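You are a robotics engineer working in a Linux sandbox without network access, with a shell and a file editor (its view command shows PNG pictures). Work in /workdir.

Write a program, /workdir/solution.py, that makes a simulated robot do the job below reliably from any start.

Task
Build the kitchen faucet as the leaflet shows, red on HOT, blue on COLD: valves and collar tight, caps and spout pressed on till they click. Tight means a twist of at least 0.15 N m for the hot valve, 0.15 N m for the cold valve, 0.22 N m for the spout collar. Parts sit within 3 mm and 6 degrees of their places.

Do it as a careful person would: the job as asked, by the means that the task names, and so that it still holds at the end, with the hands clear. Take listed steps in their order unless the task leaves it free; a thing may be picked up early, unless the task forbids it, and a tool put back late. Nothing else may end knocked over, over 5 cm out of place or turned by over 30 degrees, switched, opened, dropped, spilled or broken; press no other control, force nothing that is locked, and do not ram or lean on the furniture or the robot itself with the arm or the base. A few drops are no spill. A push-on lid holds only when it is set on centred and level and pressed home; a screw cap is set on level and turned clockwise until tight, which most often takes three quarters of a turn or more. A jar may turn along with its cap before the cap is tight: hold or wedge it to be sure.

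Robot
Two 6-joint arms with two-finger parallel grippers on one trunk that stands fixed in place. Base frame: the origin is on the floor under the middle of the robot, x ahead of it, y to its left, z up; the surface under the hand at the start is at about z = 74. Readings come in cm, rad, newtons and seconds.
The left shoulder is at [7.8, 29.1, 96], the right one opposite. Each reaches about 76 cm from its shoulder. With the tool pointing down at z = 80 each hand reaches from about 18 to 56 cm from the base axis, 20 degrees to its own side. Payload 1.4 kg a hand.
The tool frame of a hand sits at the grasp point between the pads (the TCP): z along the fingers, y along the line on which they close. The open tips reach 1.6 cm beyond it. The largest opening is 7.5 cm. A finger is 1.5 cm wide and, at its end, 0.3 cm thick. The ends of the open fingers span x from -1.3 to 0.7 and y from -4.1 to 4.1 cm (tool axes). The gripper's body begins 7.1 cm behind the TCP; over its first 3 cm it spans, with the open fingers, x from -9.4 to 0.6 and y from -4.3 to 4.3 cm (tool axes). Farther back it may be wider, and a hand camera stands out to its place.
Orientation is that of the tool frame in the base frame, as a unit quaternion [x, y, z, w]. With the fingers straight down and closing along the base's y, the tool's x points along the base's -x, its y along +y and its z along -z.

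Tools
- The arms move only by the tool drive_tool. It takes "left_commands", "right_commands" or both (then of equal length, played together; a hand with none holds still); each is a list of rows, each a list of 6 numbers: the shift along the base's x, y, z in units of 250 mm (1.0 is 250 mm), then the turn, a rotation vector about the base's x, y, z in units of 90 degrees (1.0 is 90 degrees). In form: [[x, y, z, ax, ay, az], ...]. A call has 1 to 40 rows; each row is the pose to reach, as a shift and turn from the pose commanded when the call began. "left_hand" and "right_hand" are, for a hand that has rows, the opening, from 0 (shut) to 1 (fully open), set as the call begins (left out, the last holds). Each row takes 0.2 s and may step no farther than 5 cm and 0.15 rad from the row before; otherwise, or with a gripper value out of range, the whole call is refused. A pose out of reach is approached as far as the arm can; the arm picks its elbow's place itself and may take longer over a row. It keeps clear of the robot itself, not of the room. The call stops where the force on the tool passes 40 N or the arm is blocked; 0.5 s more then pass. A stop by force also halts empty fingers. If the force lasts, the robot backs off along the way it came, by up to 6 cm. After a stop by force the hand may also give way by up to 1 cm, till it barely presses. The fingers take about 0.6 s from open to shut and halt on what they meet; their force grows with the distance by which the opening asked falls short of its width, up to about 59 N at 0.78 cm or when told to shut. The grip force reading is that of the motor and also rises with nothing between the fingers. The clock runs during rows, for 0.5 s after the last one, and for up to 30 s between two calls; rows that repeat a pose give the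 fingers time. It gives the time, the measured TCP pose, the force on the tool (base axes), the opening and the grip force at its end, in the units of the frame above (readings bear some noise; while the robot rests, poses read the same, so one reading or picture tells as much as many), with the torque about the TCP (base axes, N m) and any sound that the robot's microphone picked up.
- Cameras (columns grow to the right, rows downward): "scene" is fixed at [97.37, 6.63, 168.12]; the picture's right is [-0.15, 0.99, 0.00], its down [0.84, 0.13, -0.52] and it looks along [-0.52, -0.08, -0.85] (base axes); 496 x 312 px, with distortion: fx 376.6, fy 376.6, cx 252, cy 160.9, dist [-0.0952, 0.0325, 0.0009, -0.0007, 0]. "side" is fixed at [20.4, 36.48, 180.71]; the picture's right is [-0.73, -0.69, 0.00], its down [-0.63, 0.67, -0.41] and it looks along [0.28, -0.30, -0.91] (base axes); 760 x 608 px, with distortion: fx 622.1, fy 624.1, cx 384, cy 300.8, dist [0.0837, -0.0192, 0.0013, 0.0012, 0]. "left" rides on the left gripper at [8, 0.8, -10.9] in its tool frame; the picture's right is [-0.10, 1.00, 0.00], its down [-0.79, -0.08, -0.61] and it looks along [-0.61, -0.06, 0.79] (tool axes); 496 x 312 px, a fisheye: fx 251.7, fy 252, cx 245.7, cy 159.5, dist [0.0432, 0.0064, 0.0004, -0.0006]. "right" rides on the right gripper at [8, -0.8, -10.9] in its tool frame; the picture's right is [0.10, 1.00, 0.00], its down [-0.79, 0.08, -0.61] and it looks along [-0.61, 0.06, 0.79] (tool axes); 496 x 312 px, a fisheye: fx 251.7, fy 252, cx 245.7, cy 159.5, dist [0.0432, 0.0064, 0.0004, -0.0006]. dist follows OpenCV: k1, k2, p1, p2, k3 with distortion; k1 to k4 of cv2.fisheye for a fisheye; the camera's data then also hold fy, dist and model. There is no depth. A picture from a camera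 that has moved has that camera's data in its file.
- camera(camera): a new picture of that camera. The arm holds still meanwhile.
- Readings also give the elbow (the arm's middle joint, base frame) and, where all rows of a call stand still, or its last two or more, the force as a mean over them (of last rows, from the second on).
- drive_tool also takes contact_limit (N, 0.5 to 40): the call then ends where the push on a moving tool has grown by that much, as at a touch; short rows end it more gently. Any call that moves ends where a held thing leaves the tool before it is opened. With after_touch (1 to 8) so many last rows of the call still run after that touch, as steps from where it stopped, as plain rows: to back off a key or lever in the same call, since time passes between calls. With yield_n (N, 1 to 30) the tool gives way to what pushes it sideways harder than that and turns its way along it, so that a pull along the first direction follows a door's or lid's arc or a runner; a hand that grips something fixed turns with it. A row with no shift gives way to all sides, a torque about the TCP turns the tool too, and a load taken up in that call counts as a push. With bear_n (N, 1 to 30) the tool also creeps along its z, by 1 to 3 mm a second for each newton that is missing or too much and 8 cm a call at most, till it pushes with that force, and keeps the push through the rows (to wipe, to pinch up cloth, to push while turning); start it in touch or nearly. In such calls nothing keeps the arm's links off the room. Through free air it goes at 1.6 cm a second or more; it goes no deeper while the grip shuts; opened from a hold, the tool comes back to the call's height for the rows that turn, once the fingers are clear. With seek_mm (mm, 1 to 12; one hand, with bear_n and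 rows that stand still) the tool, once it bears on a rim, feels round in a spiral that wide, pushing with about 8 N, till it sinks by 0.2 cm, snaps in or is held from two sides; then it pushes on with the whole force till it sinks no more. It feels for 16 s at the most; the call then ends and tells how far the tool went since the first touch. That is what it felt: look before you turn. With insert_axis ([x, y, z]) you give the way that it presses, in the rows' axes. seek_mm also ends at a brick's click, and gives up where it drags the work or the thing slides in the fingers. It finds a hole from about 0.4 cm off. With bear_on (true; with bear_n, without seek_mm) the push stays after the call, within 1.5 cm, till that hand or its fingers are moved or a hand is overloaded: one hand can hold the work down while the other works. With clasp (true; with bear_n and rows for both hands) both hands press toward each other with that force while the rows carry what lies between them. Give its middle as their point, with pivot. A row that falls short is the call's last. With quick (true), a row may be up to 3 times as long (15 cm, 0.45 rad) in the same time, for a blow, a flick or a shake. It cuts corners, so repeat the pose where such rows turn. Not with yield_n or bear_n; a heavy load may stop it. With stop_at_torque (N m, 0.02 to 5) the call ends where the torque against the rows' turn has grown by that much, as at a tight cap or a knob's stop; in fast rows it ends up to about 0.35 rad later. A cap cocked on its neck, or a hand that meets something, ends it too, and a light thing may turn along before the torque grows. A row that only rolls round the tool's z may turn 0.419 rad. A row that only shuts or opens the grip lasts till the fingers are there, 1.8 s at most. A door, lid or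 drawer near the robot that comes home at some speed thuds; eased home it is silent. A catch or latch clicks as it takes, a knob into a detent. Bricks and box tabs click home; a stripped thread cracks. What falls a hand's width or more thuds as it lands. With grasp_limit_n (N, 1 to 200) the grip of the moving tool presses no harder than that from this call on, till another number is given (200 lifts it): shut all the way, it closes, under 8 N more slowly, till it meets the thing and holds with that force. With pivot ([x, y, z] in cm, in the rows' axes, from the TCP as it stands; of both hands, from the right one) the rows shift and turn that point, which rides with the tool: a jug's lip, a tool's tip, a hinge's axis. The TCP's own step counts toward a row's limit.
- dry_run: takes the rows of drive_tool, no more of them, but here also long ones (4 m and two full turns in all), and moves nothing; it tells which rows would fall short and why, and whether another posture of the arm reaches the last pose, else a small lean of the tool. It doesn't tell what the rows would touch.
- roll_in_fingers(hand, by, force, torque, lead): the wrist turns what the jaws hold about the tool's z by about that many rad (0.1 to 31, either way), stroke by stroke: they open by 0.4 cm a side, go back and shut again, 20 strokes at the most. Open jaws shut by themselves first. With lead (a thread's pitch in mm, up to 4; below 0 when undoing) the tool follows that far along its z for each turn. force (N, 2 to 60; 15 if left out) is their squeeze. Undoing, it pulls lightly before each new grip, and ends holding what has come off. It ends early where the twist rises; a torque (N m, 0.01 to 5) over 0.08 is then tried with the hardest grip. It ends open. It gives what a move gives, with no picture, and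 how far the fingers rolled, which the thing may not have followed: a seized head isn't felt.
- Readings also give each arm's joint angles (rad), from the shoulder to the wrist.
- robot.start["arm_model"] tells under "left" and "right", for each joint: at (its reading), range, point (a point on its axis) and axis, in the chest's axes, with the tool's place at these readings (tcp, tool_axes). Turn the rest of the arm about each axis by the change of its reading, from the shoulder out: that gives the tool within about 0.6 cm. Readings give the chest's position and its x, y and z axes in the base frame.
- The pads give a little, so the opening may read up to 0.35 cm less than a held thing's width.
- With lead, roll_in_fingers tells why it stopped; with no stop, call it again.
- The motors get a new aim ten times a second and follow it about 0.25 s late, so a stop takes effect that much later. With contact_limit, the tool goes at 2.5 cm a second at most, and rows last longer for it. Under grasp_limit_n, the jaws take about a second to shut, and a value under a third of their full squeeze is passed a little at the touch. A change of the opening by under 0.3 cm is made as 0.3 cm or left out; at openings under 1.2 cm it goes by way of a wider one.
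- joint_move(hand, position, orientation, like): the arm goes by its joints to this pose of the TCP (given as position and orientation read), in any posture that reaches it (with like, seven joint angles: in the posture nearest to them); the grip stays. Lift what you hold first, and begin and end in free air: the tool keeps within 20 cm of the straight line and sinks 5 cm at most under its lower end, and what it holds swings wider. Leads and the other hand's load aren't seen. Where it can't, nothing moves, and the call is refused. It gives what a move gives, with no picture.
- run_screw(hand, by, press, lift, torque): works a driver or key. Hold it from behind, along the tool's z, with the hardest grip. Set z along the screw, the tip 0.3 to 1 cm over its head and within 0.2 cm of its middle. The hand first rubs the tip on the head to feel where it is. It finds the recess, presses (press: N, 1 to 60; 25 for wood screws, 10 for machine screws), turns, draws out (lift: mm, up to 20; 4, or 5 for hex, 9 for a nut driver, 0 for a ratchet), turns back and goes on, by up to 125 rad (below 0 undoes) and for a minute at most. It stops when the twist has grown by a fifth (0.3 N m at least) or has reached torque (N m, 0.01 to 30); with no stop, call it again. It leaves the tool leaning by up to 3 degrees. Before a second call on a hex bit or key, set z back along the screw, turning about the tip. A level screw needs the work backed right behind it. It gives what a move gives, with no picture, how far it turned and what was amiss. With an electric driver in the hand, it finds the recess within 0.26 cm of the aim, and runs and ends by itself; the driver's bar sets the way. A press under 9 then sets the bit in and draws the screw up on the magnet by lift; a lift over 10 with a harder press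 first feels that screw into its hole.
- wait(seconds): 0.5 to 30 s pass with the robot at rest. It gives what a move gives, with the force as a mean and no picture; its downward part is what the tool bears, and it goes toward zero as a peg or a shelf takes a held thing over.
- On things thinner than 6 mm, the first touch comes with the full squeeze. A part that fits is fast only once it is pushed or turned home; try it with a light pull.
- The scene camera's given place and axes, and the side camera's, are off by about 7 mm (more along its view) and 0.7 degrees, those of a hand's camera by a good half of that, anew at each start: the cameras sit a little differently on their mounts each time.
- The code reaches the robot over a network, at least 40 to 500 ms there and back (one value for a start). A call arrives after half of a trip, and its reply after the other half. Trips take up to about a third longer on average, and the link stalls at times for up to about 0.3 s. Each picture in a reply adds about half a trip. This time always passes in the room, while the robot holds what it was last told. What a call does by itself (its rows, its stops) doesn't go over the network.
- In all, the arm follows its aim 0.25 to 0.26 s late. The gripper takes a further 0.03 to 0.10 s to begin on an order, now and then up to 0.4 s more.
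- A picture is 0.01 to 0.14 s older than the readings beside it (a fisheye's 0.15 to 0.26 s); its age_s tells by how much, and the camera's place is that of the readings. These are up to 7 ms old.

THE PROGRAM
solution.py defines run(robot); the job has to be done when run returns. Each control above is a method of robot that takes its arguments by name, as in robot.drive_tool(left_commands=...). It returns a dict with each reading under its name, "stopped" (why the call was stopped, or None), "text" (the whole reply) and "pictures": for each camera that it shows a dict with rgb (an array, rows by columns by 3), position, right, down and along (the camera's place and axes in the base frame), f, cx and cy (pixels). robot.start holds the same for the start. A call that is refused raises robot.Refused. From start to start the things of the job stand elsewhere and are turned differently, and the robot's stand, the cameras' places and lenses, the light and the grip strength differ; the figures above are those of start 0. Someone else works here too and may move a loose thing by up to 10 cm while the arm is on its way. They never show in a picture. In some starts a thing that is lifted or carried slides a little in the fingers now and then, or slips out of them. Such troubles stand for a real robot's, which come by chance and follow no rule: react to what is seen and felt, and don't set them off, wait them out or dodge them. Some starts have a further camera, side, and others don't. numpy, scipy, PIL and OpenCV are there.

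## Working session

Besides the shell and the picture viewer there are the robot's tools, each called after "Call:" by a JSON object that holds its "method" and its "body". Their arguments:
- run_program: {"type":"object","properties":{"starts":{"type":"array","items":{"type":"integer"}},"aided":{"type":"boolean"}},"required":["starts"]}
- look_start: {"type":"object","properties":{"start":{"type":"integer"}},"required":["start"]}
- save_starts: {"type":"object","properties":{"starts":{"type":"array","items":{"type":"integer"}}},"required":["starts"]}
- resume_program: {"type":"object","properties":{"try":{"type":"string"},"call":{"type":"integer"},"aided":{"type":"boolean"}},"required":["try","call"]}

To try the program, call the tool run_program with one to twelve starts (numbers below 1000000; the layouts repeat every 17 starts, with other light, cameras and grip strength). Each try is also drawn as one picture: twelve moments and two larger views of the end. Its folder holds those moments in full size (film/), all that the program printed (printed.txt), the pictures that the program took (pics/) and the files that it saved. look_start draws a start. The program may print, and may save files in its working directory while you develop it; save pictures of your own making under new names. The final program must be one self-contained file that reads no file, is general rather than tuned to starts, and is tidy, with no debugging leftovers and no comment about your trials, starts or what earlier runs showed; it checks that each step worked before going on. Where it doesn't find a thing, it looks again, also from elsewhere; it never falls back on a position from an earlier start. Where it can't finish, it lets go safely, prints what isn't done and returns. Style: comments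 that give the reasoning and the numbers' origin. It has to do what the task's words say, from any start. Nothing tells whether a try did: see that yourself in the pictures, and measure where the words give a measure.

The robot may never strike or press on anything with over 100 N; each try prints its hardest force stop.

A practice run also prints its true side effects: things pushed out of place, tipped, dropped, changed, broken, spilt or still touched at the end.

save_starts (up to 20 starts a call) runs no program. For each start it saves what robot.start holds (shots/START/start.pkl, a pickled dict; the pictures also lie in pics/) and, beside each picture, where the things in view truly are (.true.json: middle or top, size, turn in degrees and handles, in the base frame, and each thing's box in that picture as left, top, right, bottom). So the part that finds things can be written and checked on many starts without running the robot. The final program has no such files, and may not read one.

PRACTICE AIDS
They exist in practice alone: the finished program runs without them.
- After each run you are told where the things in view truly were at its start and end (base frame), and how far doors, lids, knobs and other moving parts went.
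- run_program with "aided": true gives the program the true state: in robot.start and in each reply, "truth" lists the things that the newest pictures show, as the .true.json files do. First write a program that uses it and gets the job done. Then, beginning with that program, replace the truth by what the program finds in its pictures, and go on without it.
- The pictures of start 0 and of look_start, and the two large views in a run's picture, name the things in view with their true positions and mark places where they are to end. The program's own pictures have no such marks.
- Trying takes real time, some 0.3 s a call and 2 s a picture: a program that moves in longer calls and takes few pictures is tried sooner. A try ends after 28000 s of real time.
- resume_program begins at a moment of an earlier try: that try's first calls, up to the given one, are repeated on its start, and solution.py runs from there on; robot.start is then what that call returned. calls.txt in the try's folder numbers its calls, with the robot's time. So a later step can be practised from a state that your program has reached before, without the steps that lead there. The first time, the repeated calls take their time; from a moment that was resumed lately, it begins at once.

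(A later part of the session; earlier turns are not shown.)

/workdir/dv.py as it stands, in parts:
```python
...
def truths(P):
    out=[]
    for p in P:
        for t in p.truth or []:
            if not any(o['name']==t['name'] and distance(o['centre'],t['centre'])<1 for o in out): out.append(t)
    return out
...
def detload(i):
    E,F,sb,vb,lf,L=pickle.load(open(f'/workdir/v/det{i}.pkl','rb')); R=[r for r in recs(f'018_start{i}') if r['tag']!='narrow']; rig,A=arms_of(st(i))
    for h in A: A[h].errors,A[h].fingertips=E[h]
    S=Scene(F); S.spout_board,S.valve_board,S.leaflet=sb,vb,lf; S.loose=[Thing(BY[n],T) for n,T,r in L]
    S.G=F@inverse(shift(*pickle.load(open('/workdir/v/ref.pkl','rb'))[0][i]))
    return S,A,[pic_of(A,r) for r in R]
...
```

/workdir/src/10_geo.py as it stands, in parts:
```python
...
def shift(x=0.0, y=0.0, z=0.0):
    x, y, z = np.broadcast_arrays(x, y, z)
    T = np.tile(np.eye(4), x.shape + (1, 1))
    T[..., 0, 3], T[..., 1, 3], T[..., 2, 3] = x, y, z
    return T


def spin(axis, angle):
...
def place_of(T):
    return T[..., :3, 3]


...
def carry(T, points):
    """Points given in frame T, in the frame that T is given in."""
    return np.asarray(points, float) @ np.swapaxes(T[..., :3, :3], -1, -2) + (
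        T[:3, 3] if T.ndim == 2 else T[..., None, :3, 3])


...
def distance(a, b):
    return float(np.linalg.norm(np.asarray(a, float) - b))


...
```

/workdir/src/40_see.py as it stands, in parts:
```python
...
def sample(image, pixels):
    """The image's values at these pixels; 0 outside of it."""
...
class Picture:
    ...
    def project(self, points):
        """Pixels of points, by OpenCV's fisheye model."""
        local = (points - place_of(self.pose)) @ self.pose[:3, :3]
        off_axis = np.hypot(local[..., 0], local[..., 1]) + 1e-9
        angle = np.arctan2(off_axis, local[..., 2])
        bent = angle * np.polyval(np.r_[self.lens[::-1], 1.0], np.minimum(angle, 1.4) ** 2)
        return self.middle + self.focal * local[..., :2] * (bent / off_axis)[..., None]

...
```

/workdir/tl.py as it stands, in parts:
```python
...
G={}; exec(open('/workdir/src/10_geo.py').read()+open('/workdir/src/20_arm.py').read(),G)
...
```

```bash
cd /workdir && cat src/50_faucet.py src/55_parts.py src/60_scene.py
```

```text
# ------------------------------------------------------------------ the faucet's base

# Sizes (cm) were measured in pictures. The faucet's frame lies on the floor under its middle,
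# with x pointing away from the robot, so heights in it are those of the base frame.
BLOCK_TOP, DECK_TOP, SEAT_TOP, POST_TOP = 77.05, 78.4, 80.3, 80.6
SEAT_Y = 10.15
BLOCK = Prism([(5, 15), (-5, 15), (-5, -15), (5, -15)], 74.35, BLOCK_TOP, WOOD)
DECK = block(np.eye(4), 3.0, 13.0, BLOCK_TOP, DECK_TOP)
SEAT = [(1.56, DECK_TOP, BRASS), (1.61, SEAT_TOP, BRASS), (1.04, SEAT_TOP, BORE), (1.04, DECK_TOP)]
POST = [(0.89, DECK_TOP, BRASS), (0.89, POST_TOP - 0.17, BRASS), (0.72, POST_TOP, BRASS), (0.58, POST_TOP, BORE), (0, POST_TOP)]
PIPES = [Lathe(SEAT, shift(y=SEAT_Y)), Lathe(SEAT, shift(y=-SEAT_Y)), Lathe(POST)]
# Seen from above: a frame of wood round the pale deck, two brass seats, and the table round it.
FAUCET_PATTERN = np.concatenate([
    patch(4.75, 14.75, 77.0, WOOD, 1.0, hole=(3.25, 13.25)), patch(2.0, 7.5, 78.5, PALE, 0.5),
    patch(2.0, 7.5, 78.5, WOOD, -0.5), patch(8.0, 18.0, 77.0, WOOD, -0.7, hole=(6.5, 16.5))]
    + [patch(1.25, 1.25, 80.0, BRASS, 0.4, at=(0, y)) for y in (SEAT_Y, -SEAT_Y)])
FAUCET = Shape([BLOCK, DECK] + PIPES, (0, 0, DECK_TOP), 22.0)


def spot_faucet(pictures):
    """Where each picture, taken as its camera's place was read, shows the faucet: (picture, pose).

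    The cameras are off by some centimetres each, so the pictures first vote for a region."""
    yaws = np.radians(np.arange(-24, 25, 3))
    views = [Overview([picture], (10, -50), (85, 50), cell=0.5) for picture in pictures]
    scores = np.array([[view.match(FAUCET_PATTERN, yaw) for yaw in yaws] for view in views])
    votes = sum(cv2.dilate(np.maximum(score, 0) ** 2, np.ones((15, 15))) for score in scores.max(1))
    votes = cv2.GaussianBlur(votes, (0, 0), 4)
    grid = views[0].grid
    near = np.linalg.norm(grid - grid.reshape(-1, 2)[votes.argmax()], axis=-1) < 6
    found = []
    for picture, score in zip(pictures, scores * near):
        k, i, j = np.unravel_index(score.argmax(), score.shape)
        if score[k, i, j] > 0.7:
            found.append((picture, shift(*grid[i, j]) @ spin(Z, yaws[k])))
    return found


def find_fingertips(arm, pictures):
    """Where the camera sees the middle between the open fingertips, in its own frame."""
    blend = copy.copy(pictures[0])
    blend.smooth = np.median([picture.smooth for picture in pictures], axis=0)   # a calm background
    blend.plain, blend.own_hand = np.ones_like(blend.plain), []
    hand = Thing(Shape([Fingers(FULL_OPENING)], (0, 0, 0), 7.0), blend.tool)
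    fit = Fit(hand, blend, blend.pose @ shift(z=11.0), spread_of((0.25, 0.25, 0.45), 0.008))
    if fit.support > 0.6:
        arm.fingertips = carry(inverse(blend.pose) @ fit.pose, [0, 0, TIP])


def calibrate(things):
    """Find the arms' set-up errors, and where the things stand, from the things' fits.

    Each thing may shift and turn on its level; all fits of it then have to agree."""
    fits = [fit for thing in things for fit in thing.fits]
    which = np.array([k for k, thing in enumerate(things) for _ in thing.fits])
    arms = list(dict.fromkeys(fit.picture.arm for fit in fits))
    by_arm = [np.array([fit.picture.arm is arm for fit in fits]) for arm in arms]
    middles = np.array([shift(*thing.middle) for thing in things])
    tools = np.array([fit.picture.read_tool for fit in fits])
    seen = np.array([inverse(fit.picture.pose) @ fit.pose @ inverse(things[k].pose) @ middles[k] for fit, k in zip(fits, which)])
    scale = np.linalg.inv(np.linalg.cholesky([fit.doubt for fit in fits]))
    count = len(arms) * len(ERROR_SPREAD)

    def stands(values):
        x, y, yaw = values[count:].reshape(-1, 3).T
        return middles @ shift(x, y) @ spin(Z, yaw)

    def misfits(values):
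        found = np.zeros_like(seen)
        for arm, mine, errors in zip(arms, by_arm, values[:count].reshape(len(arms), -1)):
            arm.errors = errors * ERROR_SPREAD
            found[mine] = arm.to_true(tools[mine]) @ arm.mount @ seen[mine]
        expected = stands(values)[which]
        return np.einsum("nij,nj->ni", scale, np.c_[place_of(found) - place_of(expected), rotvec_between(expected, found)])

    def residuals(values):
        rows = (misfits(values) * weights).ravel()
        tips = [(carry(arm.mount, arm.fingertips) - [0, 0, TIP]) / 0.03 for arm in arms if arm.fingertips is not None]
        return np.concatenate([rows, values[:count], values[count:] / 10] + tips)

    values = np.concatenate([arm.errors / ERROR_SPREAD for arm in arms] + [np.zeros(3 * len(things))])
    weights = np.ones((len(fits), 1))
    for _ in range(4):      # a fit that went astray loses its say, round by round
        values = least_squares(residuals, values, ftol=1e-3).x
        misfit = (misfits(values) ** 2).mean(1, keepdims=True)
        weights = 1 / (1 + misfit / max(3.0, np.median(misfit)))
    for thing, middle, stand in zip(things, middles, stands(values)):
        thing.pose = stand @ inverse(middle) @ thing.pose
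    return np.sqrt(misfit[:, 0])


# ------------------------------------------------------------------ the loose parts

# A part's frame has its origin in the middle of its foot and its z upward, as it is built in.
# Its shape (cm) was measured in close pictures.

def lying(height, tilt=math.pi / 2):
    """A part's pose at rest on level 0, its foot's middle at height, tilted toward x."""
    return shift(z=height) @ spin(Y, tilt)


def upside_down(length):
    return lying(length, math.pi)


PATTERN_HEIGHTS = np.array([0.25, 0.45, 1.1, 2.0, 3.0, 4.5])


class Kind(Shape):
    """One kind of part. It can rest standing or in the given poses, and looks the same after a
    turn by period about its axis. Edge fits of it usually find that share of its edges."""

    def __init__(self, name, pieces, rests, usual, period=0.0):
        self.name, self.usual, self.period = name, usual, period
        axis = np.arange(-14, 4, 0.2)
        points = np.stack(np.meshgrid(axis, axis[axis > -4], np.arange(0.1, 18, 0.2)), -1).reshape(-1, 3)
        self.body = points[np.any([piece.contains(points) for piece in pieces], axis=0)]
        middle = (self.body.min(0) + self.body.max(0)) / 2
        super().__init__(pieces, middle, np.linalg.norm(self.body - middle, axis=1).max())
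        self.rests = [shift(*-carry(rest, self.middle)[:2]) @ rest for rest in [np.eye(4)] + rests]

    def pattern(self, rest):
        """Pattern rows for the part at rest: its colours inside of it, and not in a rim round it."""
        axis = np.arange(-round(self.size + 1.5), round(self.size + 1.5) + 0.1, CELL)
        heights = PATTERN_HEIGHTS[PATTERN_HEIGHTS < carry(rest, self.body)[:, 2].max()]
        grid = np.stack(np.meshgrid(axis, axis, heights, indexing="ij"), -1)
        local, material = carry(inverse(rest), grid), np.full(grid.shape[:3], -1)
        for piece in self.pieces:
            inside = piece.contains(local)
            material[inside] = piece.material_at(local[inside])
        away = ndimage.distance_transform_edt((material < 0).all(-1), CELL)
        rim = grid[(away > 0.4) & (away < 1.3)].reshape(-1, 3)
        material[material == MIRROR] = -1 if abs(rest[2, 2]) > 0.9 else PALE
        materials, counts = np.unique(material[(material >= 0) & (material != BORE)], return_counts=True)
        rows = []
        for each, share in zip(materials, np.sqrt(counts) / np.sqrt(counts).sum()):
            mine = grid[material == each]
            for points, weight in ((mine, share), (rim[np.isin(rim[:, 2], mine[:, 2])], -share)):
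                rows.append(np.c_[points, np.tile([each, weight / len(points)], (len(points), 1))])
        return np.concatenate(rows)

    def yaws(self, rest):
        """The turns about the vertical that make a difference in this rest."""
        upright = abs(rest[2, 2]) > 0.99
        return np.arange(0, max(self.period if upright else 2 * math.pi, 0.1) - 0.01, math.radians(15))


def all_of(material, corners):
    return [(r, z, material) for r, z in corners]


def valve(name, colour):
    corners = np.arange(6) * math.pi / 3 + math.pi / 6
    return Kind(name, [
        Lathe(all_of(BRASS, [(0, 0), (0.82, 0), (0.82, 0.77)])),
        Prism(1.5 * np.c_[np.cos(corners), np.sin(corners)], 0.77, 2.32, BRASS),
        Lathe([(0.97, 2.32, BRASS), (0.97, 2.7, colour)] + all_of(BRASS, [
            (0.97, 3.4), (0.82, 3.7), (0.35, 3.7), (0.35, 6.7), (0, 6.7)]))], [lying(1.3)], 0.5, math.pi / 3)


def cap(name, colour, usual):
    outline = all_of(colour, [(0, 0), (0.97, 0), (0.97, 1.17), (0, 1.5)])
    return Kind(name, [Lathe(outline)], [lying(0.97)], usual)


WASHER = Kind("washer", [Lathe(all_of(BLACK, [(0, 0), (0.92, 0)]) + all_of(BRASS, [
    (0.92, 0.38), (0.92, 0.52), (0.27, 0.52), (0.27, 2.8), (0, 2.8)]))], [lying(1.03, math.radians(106))], 0.55)
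HOT_VALVE, COLD_VALVE = valve("hot valve", RED), valve("cold valve", BLUE)
SHROUD = Kind("shroud", [Lathe(all_of(MIRROR, [(1.9, 0), (2.1, 0)]) + all_of(PALE, [
    (2.1, 3.78), (1.52, 4.68), (1.2, 5.2), (0.42, 5.2), (0.42, 4.9)]))],
    [lying(2.1), upside_down(5.2)], 0.43)
BALL = [(0.38, 2.06), (0.62, 2.38), (0.62, 2.78), (0.3, 3.0), (0, 3.0)]
BAR = all_of(PALE, [(r, -z) for r, z in BALL[::-1]] + BALL)
HANDLE = Kind("handle", [Lathe(all_of(PALE, [(0.44, 0.3), (0.44, 0), (1.18, 0), (1.18, 1.6), (0.44, 1.6), (0.44, 1.3)]))]
              + [Lathe(BAR, shift(z=0.8) @ spin(axis, math.pi / 2)) for axis in (X, Y)], [], 0.38, math.pi / 2)
HOT_CAP, COLD_CAP = cap("hot cap", RED, 0.75), cap("cold cap", BLUE, 0.52)
SEAL = Kind("seal", [Lathe(all_of(BLACK, [(1.07, 0.25), (1.07, 0), (1.7, 0), (1.7, 0.5), (1.07, 0.5), (1.07, 0.25)]))], [], 0.6)
COLLAR = Kind("collar", [Lathe([(0.95, 1.0, BORE)] + all_of(PALE, [
    (0.95, 0), (1.6, 0), (1.7, 0.07), (1.7, 1.58), (1.62, 1.65), (1.62, 2.53), (1.62, 4.65), (1.47, 4.8)])
    + [(0.85, 4.8, BORE), (0.85, 3.8)])], [lying(1.7), upside_down(4.8)], 0.38)
ARC_HEIGHT, ARC_RADIUS = 10.7, 5.5
SPOUT = Kind("spout", [
    Lathe([(0, 0, BRASS), (0.75, 0, BRASS), (0.75, 0.4, BLACK), (0.75, 0.9, BRASS)] + all_of(PALE, [
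        (0.75, 2.2), (1.1, 2.2), (1.1, 3.0), (0.9, 3.0), (0.9, ARC_HEIGHT)])),
    Bend((-ARC_RADIUS, 0, ARC_HEIGHT), ARC_RADIUS, 0.9),
    Lathe(all_of(PALE, [(0, 7.7), (1.1, 7.7), (1.1, 9.2), (0.9, 9.2), (0.9, ARC_HEIGHT)]), shift(-2 * ARC_RADIUS))],
    [shift(z=1.0) @ spin(X, side * math.pi / 2) for side in (-1, 1)], 0.4, 2 * math.pi)
PARTS = [WASHER, WASHER, HOT_VALVE, COLD_VALVE, SHROUD, SHROUD, HANDLE, HANDLE, HOT_CAP, COLD_CAP, SEAL, COLLAR, SPOUT]


# ------------------------------------------------------------------ the scene

# The faucet is screwed to the table, so the table's edges, the walls at its left and back and
# the counter at its right are measured from it.
TABLE_TOP = block(shift(7.0), 34.5, 48.5, 70.0, TABLE)
SURROUNDINGS = [block(shift(y=69.5), 80, 20, 0, 200), block(shift(63.0), 20, 80, 0, 200),
                block(shift(y=-77.0), 80, 20, 0, 92)]
FAUCET_STEPS = [block(np.eye(4), 5, 15, TABLE, BLOCK_TOP), DECK]
FAUCET_PIPES = [drum(pipe.pose, pipe.corners[1, 0], DECK_TOP, pipe.corners[:, 1].max()) for pipe in PIPES]
FAUCET_BRACKETS = block(np.eye(4), 1.3, 17.6, TABLE, 75.0)
BOARD_TOP = 75.0
SOCKET = shift(6.4, -3.0)
SPOUT_BOARD = [block(np.eye(4), 10, 7.5, TABLE, BOARD_TOP), drum(SOCKET, 1.5, BOARD_TOP, 77.2),
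               block(shift(-5.8, 4.3), 2.3, 1.5, BOARD_TOP, 75.6)]
VALVE_BOARD = [block(np.eye(4), 4, 7, TABLE, BOARD_TOP)] + [drum(shift(y=y), 0.3, BOARD_TOP, 76.4) for y in (-3.5, 3.5)]
# The leaflet is an A3 sheet that leans back from its lower edge.
LEAFLET_LEAN = math.radians(27)
LEAFLET = Solid(shift(z=TABLE) @ spin(Y, LEAFLET_LEAN) @ shift(4.0, 0, 14.85), (4.0, 21.0, 14.85))
LEAFLET_PATTERN = np.concatenate(
    [patch(0, 20.5, TABLE + up, TOP, -0.25, at=(up * math.tan(LEAFLET_LEAN) + 0.3, 0)) for up in (0.5, 2.0, 4.0, 8.0)]
    + [patch(0.75, 20.5, TABLE, TOP, 0.7, at=(-1.25, 0))]
    + [patch(0.5, 0.75, TABLE + 0.5, TOP, 0.15, at=(0.5, y)) for y in (-22.25, 22.25)])


def placed(pose, solids):
    """Copies of the solids, carried by pose; none if there is no pose."""
    return [] if pose is None else [Solid(pose @ solid.pose, solid.half, solid.is_round) for solid in solids]


def over(solids, places, margin=0.0):
    """Which places (x, y) lie over or under one of the solids, or within margin of that."""
    points = np.concatenate([places[..., :2], 0 * places[..., :1]], -1)
    result = np.zeros(places.shape[:-1], bool)
    for solid in solids:
        result |= Solid(solid.pose, (*solid.half[:2], 1000), solid.is_round).gap(points) < margin
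    return result


def board_pattern(board):
    half_x, half_y = board[0].half[:2]
    return np.r_[patch(half_x - 0.25, half_y - 0.25, BOARD_TOP, WOOD, 1.0),
                 patch(half_x + 1.5, half_y + 1.5, BOARD_TOP, WOOD, -0.8, hole=(half_x + 0.4, half_y + 0.4))]


def band_colour(valve):
    """How red (above 0) or blue (below 0) the pictures of its fits show a valve's band."""
    total = 0
    for fit in valve.fits:
        facing = heading(carry(inverse(fit.pose), place_of(fit.picture.pose))) + np.linspace(-0.9, 0.9, 7)
        band = [(0.97 * math.cos(angle), 0.97 * math.sin(angle), z) for angle in facing for z in (2.85, 3.05, 3.25)]
        total = total + np.sort(sample(fit.picture.materials, fit.picture.project(carry(fit.pose, band))), 0)[-10:].mean(0)
    return (total[RED] - total[BLUE]) / len(valve.fits)


class Scene:
    """Where the faucet, the boards, the leaflet and the parts are."""

    def __init__(self, faucet_pose):
        self.faucet = Thing(copy.copy(FAUCET), faucet_pose)
        self.spout_board = self.valve_board = self.leaflet = None
        self.loose, self.built = [], []

    def on_faucet(self, solids):
        return placed(self.faucet.pose, solids)

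    def fixtures(self):
        return (self.on_faucet(FAUCET_STEPS + FAUCET_PIPES + [FAUCET_BRACKETS] + SURROUNDINGS) + placed(self.leaflet, [LEAFLET])
                + placed(self.spout_board, SPOUT_BOARD) + placed(self.valve_board, VALVE_BOARD))

    def hiding(self):
        """The larger things that a part may be hidden behind."""
        return (self.on_faucet(FAUCET_STEPS + FAUCET_PIPES) + placed(self.leaflet, [LEAFLET])
                + placed(self.spout_board, SPOUT_BOARD[1:2]) + [PLATFORM] + self.built)

    def trust(self, eye, points):
        """Hidden points tell nothing; those seen against anything but the table or a board, little."""
        ground = eye + (points - eye) * ((eye[2] - TABLE) / (eye[2] - points[:, 2:]))
        calm = over(self.on_faucet([TABLE_TOP]), ground, -0.5) & ~hidden(eye, ground, self.hiding())
        trust = np.ones(len(points))
        trust[~calm] = 0.15 * ~hidden(eye, points[~calm], self.hiding())
        return trust

    def ground(self, places):
        """The height of what a part would rest on at these places."""
        height = np.full(places.shape[:-1], TABLE)
        for solid in (placed(self.spout_board, SPOUT_BOARD[:1]) + placed(self.valve_board, VALVE_BOARD[:1])
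                      + self.on_faucet(FAUCET_STEPS)):
            height[over([solid], places)] = solid.pose[2, 3] + solid.half[2]
        return height

    def table_span(self):
        return carry(self.faucet.pose, [(-29, -50, 0), (32, 50, 0)])[:, :2]

    def find_fixtures(self, pictures):
        """Find the boards and the leaflet. Their patterns score about 0.85 where they are."""
        view = Overview(pictures, *self.table_span(), trust=lambda eye, points: ~hidden(eye, points, self.on_faucet(FAUCET_STEPS)))
        free = over(self.on_faucet([TABLE_TOP]), view.grid, -3) & ~over(self.on_faucet(FAUCET_STEPS), view.grid, 3)
        yaws = np.radians(np.arange(-90, 90, 3))
        self.spout_board = view.best(board_pattern(SPOUT_BOARD), yaws, free, 0.55)
        free &= ~over(placed(self.spout_board, SPOUT_BOARD), view.grid, 3)
        self.valve_board = view.best(board_pattern(VALVE_BOARD), yaws, free, 0.5)
        free &= over(self.on_faucet([block(shift(26.0), 20, 50, 0, 1)]), view.grid)
        self.leaflet = view.best(LEAFLET_PATTERN, yaws / 2, free, 0.6)

    def guesses(self, pictures, kinds, span, most):
        """Parts at rest in the places whose colours suit each kind best."""
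        view = Overview(pictures, *span, ground=self.ground, trust=self.trust)
        odds = (over(self.on_faucet([TABLE_TOP]), view.grid, 0.5) & ~over(self.on_faucet(FAUCET_PIPES), view.grid, 0.5)
                & ~over(placed(self.leaflet, [block(shift(15.0), 15, 21, 0, 1)]), view.grid)
                ) * np.where(over(self.on_faucet([DECK, FAUCET_BRACKETS]), view.grid, 1.0), 0.5, 1.0)
        guesses = []
        for kind in dict.fromkeys(kinds):
            for rest in kind.rests:
                pattern, yaws = kind.pattern(rest), kind.yaws(rest)
                scores = np.array([view.match(pattern, yaw) for yaw in yaws]) * odds
                best = scores.max(0)
                peaks = np.argwhere((best == ndimage.maximum_filter(best, 17)) & (best > 0.08))
                for i, j in sorted(peaks.tolist(), key=lambda peak: -best[tuple(peak)])[:most]:
                    place = shift(*view.grid[i, j], view.ground[i, j]) @ spin(Z, yaws[scores[:, i, j].argmax()])
                    guesses.append(Thing(kind, place @ rest))
                    if kind is COLLAR and abs(rest[2, 2]) < 0.5:      # only its edges tell end from end
                        guesses.append(Thing(kind, place @ spin(Z, math.pi) @ rest))
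        if SPOUT in kinds and self.spout_board is not None:     # its chrome hardly shows, but its socket is known
            guesses += [Thing(SPOUT, self.spout_board @ spin(Z, yaw) @ raised(SOCKET, BOARD_TOP)) for yaw in (0, math.pi)]
        return guesses

    def examined(self, guess, pictures):
        """The guess as the three pictures that show it best make it out, with a rating of about
        1 if it is right and under 0.6 if it is wrong."""
        kind, hiding = guess.shape, self.hiding()
        points = carry(guess.pose, kind.body[::len(kind.body) // 40])
        worth = [(sample(p.free, p.project(points)) * ~hidden(place_of(p.pose), points, hiding)).mean() ** 2
                 / distance(place_of(p.pose), guess.middle) for p in pictures]
        pictures = [pictures[k] for k in np.argsort(worth)[::-1][:3] if worth[k] > 0.4 * max(worth)]
        shifts, turns = (0.6, 0.6, 0.15), (0.03, 0.03, 0.15)
        first = guess.fit(pictures[0], shifts, turns, hiding) if pictures else None
        if first is None or first.support < 0.45 * kind.usual:
            return guess
        part = guess.located(pictures, spread_of(shifts, turns), hiding)
        if np.ptp(self.ground(points)) > 0 and part.support > 0.3 * kind.usual:      # it may lean on a step
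            leaning = part.located(pictures, spread_of(0.4, 0.2), hiding)
            part = leaning if leaning.support > 1.05 * part.support else part
        part.rating = part.support / kind.usual
        if kind in (HOT_VALVE, COLD_VALVE) and part.fits:
            part.rating *= ramp(band_colour(part) * (1 if kind is HOT_VALVE else -1), -0.05, 0.08)
        return part

    def find_parts(self, pictures, kinds, span, most=6):
        """The best rated parts, as many of each kind as kinds names, no two in one place."""
        parts = [self.examined(guess, pictures) for guess in self.guesses(pictures, kinds, span, most)]
        wanted, found = list(kinds), []
        for part in sorted(parts, key=lambda part: -part.rating):
            if part.rating > 0.55 and part.shape in wanted and not any(overlap(part, other) for other in found):
                wanted.remove(part.shape)
                found.append(part)
        return found


def overlap(one, two):
    """Whether two parts would fill the same room."""
    return any(b.contains(carry(a.pose, a.shape.body[::7])).mean() > 0.08 for a, b in ((one, two), (two, one))) \
        or distance(one.middle, two.middle) < 1.2
```

```bash
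cd /workdir && cat dv.py dev/rec.py dev/t6.py dev/t8.py dev/x.py
```

```text
# dev helpers on top of the src modules
import glob,pickle,json,types,time,sys
from tl import st,tr,save,grid,lab,big
for _f in sorted(glob.glob('/workdir/src/*.py')): exec(compile(open(_f).read(),_f,'exec'))
np.set_printoptions(precision=2,suppress=True,linewidth=170)
class FakeRobot:
    def __init__(s,start): s.start=start
def arms_of(start):
    rig=Rig(FakeRobot(start)); return rig,{n:Arm(rig,n) for n in SIDES}
def pic_of(arms,rec):
    a=arms[rec['cam']]; a.rig.readings=rec['r']; p=Picture(a,rec['pic']); p.truth=rec.get('truth'); p.tag=rec.get('tag'); p.n=rec.get('n'); return p
def dots(im,uv,s,col=(255,0,255),r=1.0):
    for u in ((np.asarray(uv).reshape(-1,2)+.5)*s-.5):
        if abs(u).max()<5000: cv2.circle(im,tuple(np.round(u*16).astype(int).tolist()),int(16*r),col,-1,cv2.LINE_AA,4)
def recs(d): return [pickle.load(open(f,'rb')) for f in sorted(glob.glob(glob.glob(f'/workdir/runs/{d}')[0]+'/snap*.pkl'))]
def load(d):
    R=recs(d); rig,A=arms_of(st(int(d.split('start')[1])%17)); return A,[pic_of(A,r) for r in R]
def overlay(p,pieces,pose,s=2,others=(),im=None,col=(255,0,255)):
    if im is None: im=big(p.rgb,s)
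    eye=carry(inverse(pose),place_of(p.pose)); sp=3*min(25,distance(place_of(p.pose),place_of(pose)))/252
    rows=np.concatenate([q.edges(eye,sp) for q in pieces]); rows=rows[~hidden(eye,rows[:,:3],pieces)]
    P=carry(pose,rows[:,:3]); P=P[~hidden(place_of(p.pose),P,others)]; dots(im,p.project(P),s,col); return im
def crop(im,p,pt,s,h=40):
    u,v=np.round((p.project(np.array(pt,float))+.5)*s).astype(int); h=int(h*s)
    return cv2.getRectSubPix(im,(2*h,2*h),(float(u),float(v)))
def calib(A,P,start=None):
    for a in A.values(): find_fingertips(a,[p for p in P if p.arm is a and p.tag=='table'])
    f=spot_faucet([p for p in P if p.tag=='table']) if start is None else start
    S=Scene(f[0][1]); F=S.faucet
    F.fits=[x for x in [Thing(FAUCET,g).fit(p,.7,.05) for p,g in f] if x.support>.45]; mis=calibrate([F])
    for it in range(3):
        for p in P: p.reckon()
        F.fits=[x for x in [F.fit(p,(.5,.25,.15)[it],(.025,.015,.01)[it]) for p in P] if x.support>.45 and x.count>80]; mis=calibrate([F])
    for p in P: p.reckon()
    return S,mis
def zoom(p,pieces,pose,pt,h=30,size=330,others=(),both=False):
    s=size/2/h; c=p.project(np.array(pt,float)); M=np.array([[s,0,size/2-s*c[0]],[0,s,size/2-s*c[1]]])
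    im=cv2.warpAffine(p.rgb,M,(size,size),flags=cv2.INTER_CUBIC); raw=im.copy()
    if pieces:
        eye=carry(inverse(pose),place_of(p.pose)); sp=2*distance(place_of(p.pose),pt)/252
        rows=np.concatenate([q.edges(eye,sp) for q in pieces]); rows=rows[~hidden(eye,rows[:,:3],pieces)]
        P=carry(pose,rows[:,:3]); P=P[~hidden(place_of(p.pose),P,others)]; dots(im,p.project(P)@M[:,:2].T+M[:,2],1,(255,0,255),1.1)
    return np.hstack([raw,im]) if both else im
def tpose(t):
    c=t['centre']; L=t['size'][2]
    if t['tilt']>60: return shift(*c)@spin(Z,math.radians(t['yaw']))@spin(Y,math.pi/2)@shift(z=-L/2)
    return shift(c[0],c[1],t['foot_top_z'][0])@spin(Z,math.radians(t['yaw']))
def refload(i):
    FXY,CAL=pickle.load(open('/workdir/v/ref.pkl','rb')); R=recs(f'018_start{i}'); rig,A=arms_of(st(i))
    for h in A: A[h].errors=CAL[i][h]
    return shift(*FXY[i]),A,[pic_of(A,r) for r in R]
def mosaic(P,T,hx,hy,z,k=.1,pw=8):
    x,y=np.meshgrid(np.arange(hx,-hx,-k),np.arange(hy,-hy,-k),indexing='ij'); Q=carry(T,np.dstack([x,y,0*x+z])); num=den=0
    for p in P:
        uv=p.project(Q); w=sample(p.free,uv)*(30/np.linalg.norm(Q-place_of(p.pose),axis=-1))**pw; num=num+sample(p.smooth,uv)*w[...,None]; den=den+w
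    return (num/(den[...,None]+1e-6)).astype(np.uint8)
def truths(P):
    out=[]
    for p in P:
        for t in p.truth or []:
            if not any(o['name']==t['name'] and distance(o['centre'],t['centre'])<1 for o in out): out.append(t)
    return out
KN={'jumper washer':WASHER,'hot valve':HOT_VALVE,'cold valve':COLD_VALVE,'valve shroud':SHROUD,'cross handle':HANDLE,'hot index cap':HOT_CAP,'cold index cap':COLD_CAP,'spout seal':SEAL,'spout collar':COLLAR,'swan neck spout':SPOUT}
BY={k.name:k for k in PARTS}
def detload(i):
    E,F,sb,vb,lf,L=pickle.load(open(f'/workdir/v/det{i}.pkl','rb')); R=[r for r in recs(f'018_start{i}') if r['tag']!='narrow']; rig,A=arms_of(st(i))
    for h in A: A[h].errors,A[h].fingertips=E[h]
    S=Scene(F); S.spout_board,S.valve_board,S.leaflet=sb,vb,lf; S.loose=[Thing(BY[n],T) for n,T,r in L]
    S.G=F@inverse(shift(*pickle.load(open('/workdir/v/ref.pkl','rb'))[0][i]))
    return S,A,[pic_of(A,r) for r in R]
def show(q,h=None,size=240,n=3,both=False):
    return [lab(zoom(f.picture,q.shape.pieces,f.pose,q.middle,h=h or 1.25*q.shape.size*252/distance(place_of(f.picture.pose),q.middle),size=size,others=f.picture.own_hand,both=both),f'{q.shape.name} {f.support:.2f}') for f in q.fits[:n]]

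import pickle
np.set_printoptions(precision=2,suppress=True,linewidth=160)
def snap(rig,a,tag=''):
    r=rig.call('camera',camera=a.name); rig.k=getattr(rig,'k',0)+1
    rec=dict(cam=a.name,tag=tag,n=rig.k,pic=r['pictures'][a.name],r={k:v for k,v in rig.readings.items() if k not in('pictures','text','arm_model')},truth=r.get('truth'))
    pickle.dump(rec,open(f'snap{rig.k:04d}_{a.name}.pkl','wb'))
    return Picture(a,rec['pic'])
def coarse(pics):
    xs,ys=np.meshgrid(np.arange(15,80,.5),np.arange(-40,40,.5),indexing='ij'); P=np.dstack([xs,ys,0*xs+77]); num=den=0
    for p in pics:
        uv=p.project(P); w=sample(p.free,uv); num=num+w*(sample(p.materials[...,WOOD]+p.materials[...,BRASS],uv)); den=den+w
    M=(num/(den+.1)).astype(np.float32); best=(-9,)
    for yaw in np.radians(np.arange(-24,25,3)):
        g=np.stack(np.meshgrid(np.arange(-12,12.1,.5),np.arange(-20,20.1,.5),indexing='ij'),-1)@spin(Z,yaw)[:2,:2]
        d=np.maximum(abs(g[...,0])-5,abs(g[...,1])-15); a=(d<0)&(d>-2); b=(d>1)&(d<3.5); c=d<-3
        s=cv2.filter2D(M,-1,(a/a.sum()-.7*b/b.sum()-.3*c/c.sum()).astype(np.float32)); k=np.unravel_index(s.argmax(),s.shape)
        if s[k]>best[0]: best=(s[k],xs[k],ys[k],yaw)
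    return best
ROOM=[block(shift(40,60,0),60,10,0,200),block(shift(40,-64,0),60,10,0,92),block(shift(45,0,0),30,50,0,81),block(shift(55,-34,0),22,12,0,93),block(shift(80,0,0),15,50,0,101)]
def view(rig,a,t,azo,sl,away,tag,**k):
    az0=heading(t-arm_base(a.side))+azo*a.side
    da,S=[x.ravel() for x in np.meshgrid(np.arange(-.6,.61,.15),np.arange(0,1.2,.1))]
    T=viewpoint(a,t,az0+da,S,away); c=strain(a,T,7.5,ROOM)+(S-sl)**2+.5*da**2; i=np.argmin(c)
    if c[i]>1.5: print('skip',tag,t,azo,c[i]); return
    if not a.drive(route(a,a.pose,T[i],ROOM),step=3.5,turn=.14,**k): print('fail',tag,t,azo,rig.readings['stopped'])
    return snap(rig,a,tag)
def run(robot):
    rig=Rig(robot); A=[Arm(rig,n) for n in SIDES]; park=lambda a: a.drive(route(a,a.pose,shift(25,33*a.side,103)@pointing(0,.15),ROOM),step=3.5,turn=.14)
    park(A[1])
    for a in A:
        s=a.side; pics=[view(rig,a,np.array([x,y*s,74.]),0,0,33,'table') for x,y in((24,32),(42,34),(60,34),(62,6),(44,6),(25,4))]
        b=coarse([p for p in pics if p]); print(a.name,np.array(b)); F=shift(b[1],b[2],79)@spin(Z,b[3])
        for y,azo,sl,away in((0,-1.2,.5,27),(6,-.6,.2,24),(-6,0,.8,26),(8,0,.3,20),(6,.6,.7,22),(0,1.2,.3,26),(3,.9,.1,22),(0,-.3,.5,21)):
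            view(rig,a,carry(F,[0,y*s,0]),azo,sl,away,'faucet')
        a.hold_still(3,opening=2.0); snap(rig,a,'narrow'); a.hold_still(3,opening=7.5)
        park(a)
from dv import *
FXY=pickle.load(open('v/ref.pkl','rb'))[0]
for i in eval(sys.argv[1]):
    A,P=load(f'018_start{i}'); P=[p for p in P if p.tag!='narrow']; TT=truths(P); t0=time.time(); S,mis=calib(A,P); t1=time.time()
    S.find_fixtures(P); L=S.find_parts(P,PARTS,S.table_span()); t2=time.time()
    def report():
        G=shift(*FXY[i])@inverse(S.faucet.pose); line=''
        for t in TT:
            if t['name'] not in KN: continue
            c=[q for q in L if q.shape is KN[t['name']]]; q=min(c,key=lambda q:distance(carry(G,q.middle),t['centre'])) if c else None
            d=distance(carry(G,q.middle),t['centre']) if q else 99; dt=np.degrees(math.acos(q.pose[2,2]))-t['tilt'] if q else 0
            line+=f"{KN[t['name']].name[:6]} "+(f"{q.rating:.2f}/{d:.1f}"+(f'/T{dt:.0f}' if abs(dt)>6 else '') if d<2 else 'MISSING')+' '
        print('  ',np.round(S.faucet.pose[:2,3]-FXY[i],2),round(np.degrees(heading(S.faucet.pose[:,0])),1),line,len(L))
    print(i,len(mis),np.median(mis).round(1),'t',round(t1-t0),round(t2-t1)); report()
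    pickle.dump(({h:(A[h].errors,A[h].fingertips) for h in A},S.faucet.pose,S.spout_board,S.valve_board,S.leaflet,[(q.shape.name,q.pose,q.rating) for q in L]),open(f'v/det{i}.pkl','wb'))
from dv import *
def mk(v):
    H,R,o,a,rt,ra,sh=v
    return Shape([Lathe(all_of(PALE,[(0.75,2.2),(1.1,2.2),(1.1,sh),(rt,sh),(rt,H)])),Bend((-R,0,H),R,rt),Lathe(all_of(PALE,[(0,o),(ra,o),(ra,a),(rt,a),(rt,max(H,a+.05))]),shift(-2*R))],(-5.5,0,8.5),10.4)
K=[]; B=[]
for i in (0,2,3,4,6,7,8,10,11):
    S,A,P=detload(i)
    for q in S.loose:
        if q.shape in(HOT_VALVE,COLD_VALVE): e=S.examined(q,P); B.append((q.shape.name[0],round(float(band_colour(e)),2)))
    t=[t for t in truths(P) if 'swan' in t['name']][0]; T=S.G@shift(*t['centre'][:2],75)@spin(Z,math.radians(t['yaw']+90))@shift(5.5)
    for p in P:
        pts=carry(T,SPOUT.body[::100]); 
        if sample(p.free,p.project(pts)).mean()>.85 and distance(place_of(p.pose),carry(T,SPOUT.middle))<38: p.materials=None; K.append([p,T,S.hiding()])
print(B,len(K))
v=np.array([10.7,5.5,8.7,10.2,.9,1.1,3.0])
def refit(): 
    for k in K: f=Thing(mk(v),k[1]).fit(k[0],.3,.04,k[2]); k[1]=f.pose; k.append(f.support)
def score(v):
    s=0; sh=mk(v)
    for p,T,h,*_ in K:
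        w,c,m=edges_near(p,sh.pieces,T,T,2.5,h); s+=(c*np.exp(-.5*(w/.8)**2)).max(1).mean()
    return s/len(K)
for st_ in(.4,.25,.12,.06):
    refit(); best=score(v)
    for j in range(7):
        for d in(st_,-st_):
            u=v.copy(); u[j]+=d*(.3 if j in(1,4,5) else 1); s=score(u)
            if s>best: best,v=s,u; break
    print(v,best)
K.sort(key=lambda k:-k[-1]); print([round(k[-1],2) for k in K])
save(grid([zoom(p,mk(v).pieces,T,carry(T,SPOUT.middle),h=2900/distance(place_of(p.pose),carry(T,SPOUT.middle)),size=400,others=h) for p,T,h,*_ in K[::max(1,len(K)//8)][:8]],4),'g1')

import pickle
np.set_printoptions(precision=2,suppress=True,linewidth=160)
FAU=shift(38.49,5.01,0); HOT=FAU@shift(0,10.15); COLD=FAU@shift(0,-10.15)
class XRig(Rig):
    n=0
    def call(s,name,**k):
        r=Rig.call(s,name,**k); s.n+=1
        if r.get('truth'): s.truth=r['truth']
        return r
def lying(c,yaw,L):
    T=shift(*c)@spin(Z,math.radians(yaw))@spin(Y,math.pi/2)@spin(Z,math.pi); return T@shift(z=-L/2)
def tpose(t):
    c=t['centre']; L=t['size'][2]
    if t['tilt']>60: return lying(c,t['yaw'],L)
    return shift(c[0],c[1],t['foot_top_z'][0])@spin(Z,math.radians(t['yaw']))
class XB:
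    def __init__(s,robot):
        s.rig=XRig(robot); s.rig.truth=robot.start.get('truth'); s.L=Arm(s.rig,'left'); s.R=Arm(s.rig,'right')
        s.L.errors[:6]=[-1.29,-0.01,0.33,0.31,-2.68,-1.11]; s.R.errors[:6]=[0.51,-0.03,0.53,-0.39,1.51,1.03]
        if not s.rig.truth: s.rig.call('camera',camera='side')
    def find(s,name,near=None):
        L=[t for t in s.rig.truth if t['name']==name]
        if not L: return None
        return L[0] if near is None else min(L,key=lambda t:distance(t['centre'][:2],near[:2]))
    def solids(s,skip=None):
        o=[block(FAU,5,15,74,77.1),block(FAU,3,13,74,78.6),drum(HOT,1.6,74,80.3),drum(COLD,1.6,74,80.3),drum(FAU,.9,74,80.7),block(shift(40,63,0),60,10,0,200)]
        for t in s.rig.truth:
            if skip is not None and t['name']==skip['name'] and distance(t['centre'],skip['centre'])<1: continue
            n=t['name']; z=t['size']; T=tpose(t)
            if 'leaflet' in n: o.append(block(shift(*t['centre'])@spin(Z,math.radians(t['yaw']))@spin(X,-math.atan2(19.3,26.5)),21,.5,-16.5,16.5))
            elif 'board' in n or 'swan' in n: o.append(block(T,z[0]/2,z[1]/2,0,z[2] if 'swan' in n else 1.0))
            else: o.append(drum(T,z[1]/2,0,z[2]))
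        return o
    def go(s,a,T,skip=None,load=None,**k):
        ok=a.drive(route(a,a.pose,T,s.solids(skip),load),step=3.5,turn=.14,**k)
        if not ok: print('GO FAIL',a.rig.readings['stopped'],[l for l in a.rig.readings['text'].split('\n') if 'reach' in l])
    def rep(s,a,tag,name=None):
        r=s.rig.readings; p=place_of(a.pose); t=s.find(name,p) if name else None; h=a.name
        extra=[l for l in r['text'].split('\n') if not l.startswith(('clock','left_','right_','chest','left joints','right joints','stops so'))]
        print(f'[{s.rig.n}] {tag}:',p,'F',r[h+'_force'],'T',r[h+'_ft_torque'],'w',r[h+'_gripper_width'],r[h+'_grasp_force'],'|',t and (t['centre'],t['yaw'],t['tilt']),*extra)
    def snap(s,cam,tag=''):
        r=s.rig.call('camera',camera=cam)
        rec=dict(cam=cam,tag=tag,n=s.rig.n,pic=r['pictures'][cam],r={k:v for k,v in s.rig.readings.items() if k not in('pictures','text')},truth=r.get('truth'))
        pickle.dump(rec,open(f'snap{s.rig.n:04d}_{cam}.pkl','wb'))
    def plan(s,a,t,goal,h,pad,w,tilts,azs=None,pref=0,gaz=None):
        P=tpose(t); azs=np.radians(np.arange(0,360,10) if azs is None else azs); tl=np.radians(tilts)
        G=shift(z=h)@pointing(azs[None,:],tl[:,None]+0*azs[None,:])@shift(-pad[0],0,-pad[1]); S=s.solids(t)
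        c1=sum(strain(a,raised(P@G,z),w,S) for z in(0,3,6))
        if t['tilt']>60: c1=c1+20*(P@G)[...,2,1]**2
        c2=sum(strain(a,raised(goal@G,z),w,S) for z in(0,4,8))
        c=c1.min(1)+c2.min(1)+.5*(tl-math.radians(pref))**2; k=np.argmin(c); i=np.argmin(c1[k]+.01*solve_joints(a.side,P@G[k])[0][:,5]**2); j=np.argmin(c2[k]+.01*solve_joints(a.side,goal@G[k])[0][:,5]**2)
        print('plan',t['name'],'tilt',tilts[k],'az',round(math.degrees(azs[i])),round(math.degrees(azs[j])),'cost',round(c1[k,i],2),round(c2[k,j],2))
        return P@G[k,i],goal@G[k,j]
    def pick(s,a,t,T,w,force=30,shut=0):
        s.go(a,raised(T,6),opening=w); s.snap(a.name,'pre'); t2=s.find(t['name'],t['centre'])
        if distance(t2['centre'],t['centre'])>.5: print('MOVED',t2); return False
        a.drive(raised(T,1)); a.settle(raised(T,1)); a.nudge([0,0,-1]); s.rep(a,'at',t['name'])
        a.hold_still(6,opening=shut,grasp_limit_n=force); s.rep(a,'shut',t['name']); s.snap(a.name,'shut')
        a.nudge([0,0,6]); s.rep(a,'up',t['name']); return True
    def servo(s,a,name,goal,off=(0,0)):
        for i in range(4):
            t=s.find(name,place_of(a.pose)); e=goal[:2,3]+off-t['centre'][:2]
            if np.linalg.norm(e)<.08 or np.linalg.norm(e)>1.5: break
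            a.nudge(np.r_[e*.8,0])
    def seek(s,a,mm=4,n=8): a.hold_still(3,bear_n=n,seek_mm=mm,insert_axis=[0,0,-1])
    def park(s,a): s.go(a,shift(27,32*a.side,101)@pointing(0,.15))
def twist(b,a,name,c,h,w,tilt,az0,span,n,torque,force=60,pad=(0,1.0),**k):
    T=lambda az,z=h: c@shift(z=z)@pointing(az,tilt)@shift(-pad[0],0,-pad[1])
    for i in range(n):
        a.drive([T(z) for z in np.linspace(az0-span,az0,8)[1:]] if i else T(az0),opening=w); a.settle(T(az0),.1)
        a.hold_still(5,opening=0,grasp_limit_n=force); b.rep(a,'grip',name)
        ok=a.drive([T(z) for z in np.linspace(az0,az0-span,12)[1:]],stop_at_torque=torque,**k); b.rep(a,'turn',name)
        a.hold_still(3,opening=w)
        if not ok: break
def put(b,a,n,src,goal,z,h,pad,w,force,tilts=np.arange(-30,41,5),azs=None,pref=0,off=(0,0),shut=0):
    for tr in range(2):
        t=b.find(n,src); T,T2=b.plan(a,t,goal@shift(z=z),h,pad,w,tilts,azs,pref)
        if b.pick(a,t,T,w,force,shut): break
    t=b.find(n,place_of(a.pose)); b.go(a,raised(T2,4),skip=t,load=np.array([[0,0,pad[1]+h-1,2.]])); a.drive(raised(T2,.6)); a.settle(raised(T2,.6)); b.rep(a,'over',n)
    b.servo(a,n,goal,off); b.rep(a,'servo',n); b.snap(a.name,'over')
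def down(b,a,n,steps,d=.5,F=8):
    for i in range(steps):
        a.nudge([0,0,-d],step=.15); b.rep(a,'down',n)
        if a.reading('force')[2]>F: break
def leave(b,a,n,w):
    b.snap(a.name,'in'); a.aim=a.read_pose(); a.hold_still(2,opening=w); b.rep(a,'open',n); a.nudge([0,0,5]); b.snap(a.name,'off'); b.rep(a,'off',n)
def tol(b,a,n,goal,offs,depth=1.2,seek=5,F=8,base=(0,0)):
    T0=a.pose
    for off in offs:
        a.drive(T0); a.settle(T0); b.servo(a,n,goal,np.add(off,base)); t0=b.find(n,place_of(a.pose)); z0=t0['centre'][2]
        a.nudge([0,0,-depth],step=.15); t=b.find(n,place_of(a.pose)); s=f"{b.rig.n} off {np.array(t0['centre'][:2])-goal[:2,3]-base} plain: sank {z0-t['centre'][2]:.1f} at {np.array(t['centre'][:2])-goal[:2,3]} tilt {t['tilt']} F {a.reading('force')}"
        if z0-t['centre'][2]<depth-.35 and seek:
            c=b.rig.readings['clock']; b.seek(a,seek,F); t=b.find(n,place_of(a.pose)); s+=f" | seek {b.rig.readings['clock']-c:.0f}s sank {z0-t['centre'][2]:.1f} at {np.array(t['centre'][:2])-goal[:2,3]} tilt {t['tilt']} F {a.reading('force')} {[l for l in b.rig.readings['text'].split(chr(10)) if 'went' in l or 'heard' in l or 'stopped' in l]}"
        print(s); a.nudge([0,0,T0[2,3]-a.to_true(a.aim)[2,3]+.5],step=.5); 
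        if a.width<.2: print('lost'); return
        a.aim=a.read_pose()
    a.drive(T0); a.settle(T0); b.servo(a,n,goal,base)

def screw(b,a,n,c,h,w,az0,tilt=.25,span=2.09,N=14):
    T=lambda az,z=0: c@shift(z=h+z)@pointing(az,tilt)@shift(0,0,-1)
    tot=0
    for i in range(N):
        a.drive([T(z) for z in np.linspace(az0-span,az0,8)[1:]] if i else T(az0),opening=w)
        a.hold_still(1,opening=0,grasp_limit_n=60); y0=b.find(n)['yaw']
        ok=a.drive([T(z,-.35) for z in np.linspace(az0,az0-span,20)[1:]],stop_at_torque=.4); t=b.find(n); tot+=(y0-t['yaw']+30)%360-30
        print(b.rig.n,tot,t['centre'],a.reading('ft_torque'),a.reading('force'),a.width,b.rig.readings['stopped'] or '')
        if not ok:
            for k in range(3): a.nudge([0,0,0],[0,0,-.05],rest=2); print('  ',b.find(n)['yaw'],a.reading('ft_torque'),a.width,b.rig.readings.get('sound',''))
            a.aim=a.read_pose()
        a.hold_still(1,opening=w)
        if not ok: break
    a.nudge([0,0,8])
```

```bash
cd /workdir && sed -i 's/mean()>.85 and distance(place_of(p.pose),carry(T,SPOUT.middle))<38/mean()>.6 and distance(place_of(p.pose),carry(T,SPOUT.middle))<42/' dev/t8.py && python3 - <<E
from dv import *
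S,A,P=detload(0)
print([t for t in truths(P) if 'swan' in t['name']])
print([ (q.shape.name, q.middle) for q in S.loose])
t=[t for t in truths(P) if 'swan' in t['name']][0]; T=S.G@shift(*t['centre'][:2],75)@spin(Z,math.radians(t['yaw']+90))@shift(5.5)
pts=carry(T,SPOUT.body[::100]); print(pts.shape)
for p in P: print(round(float(sample(p.free,p.project(pts)).mean()),2), round(distance(place_of(p.pose),carry(T,SPOUT.middle))),end='; ')
E
```

```text
[{'name': 'swan neck spout', 'centre': [60.7, -36.0, 83.5], 'size': [2.2, 13.2, 17.1], 'yaw': -78.0, 'tilt': 1, 'foot_top_z': [74.8, 92.2]}]
[('seal', array([ 54.49, -18.87,  74.2 ])), ('hot cap', array([ 58.27, -18.8 ,  74.7 ])), ('washer', array([46.73, 17.39, 75.45])), ('handle', array([63.43,  2.63, 74.82])), ('hot valve', array([68.93, 14.48, 75.3 ])), ('washer', array([48.97, 32.31, 75.42])), ('handle', array([ 33.07, -19.42,  74.85])), ('collar', array([39.4, 25.1, 75.7])), ('shroud', array([59.2 , 43.26, 76.67])), ('shroud', array([32.95, 35.29, 76.66])), ('cold cap', array([32.16, -4.56, 74.77])), ('spout', array([ 60.61, -35.51,  83.36]))]
(95, 3)
0.32 84; 0.0 78; 0.0 74; 0.4 57; 0.12 60; 0.38 67; 0.21 58; 0.27 59; 0.26 49; 0.38 55; 0.07 48; 0.49 44; 0.38 47; 0.1 52; 0.66 49; 0.47 46; 0.21 32; 0.2 41; 0.0 52; 0.0 25; 0.0 29; 0.0 39; 0.0 32; 0.35 40; 0.62 48; 0.37 42; 0.0 34; 
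```

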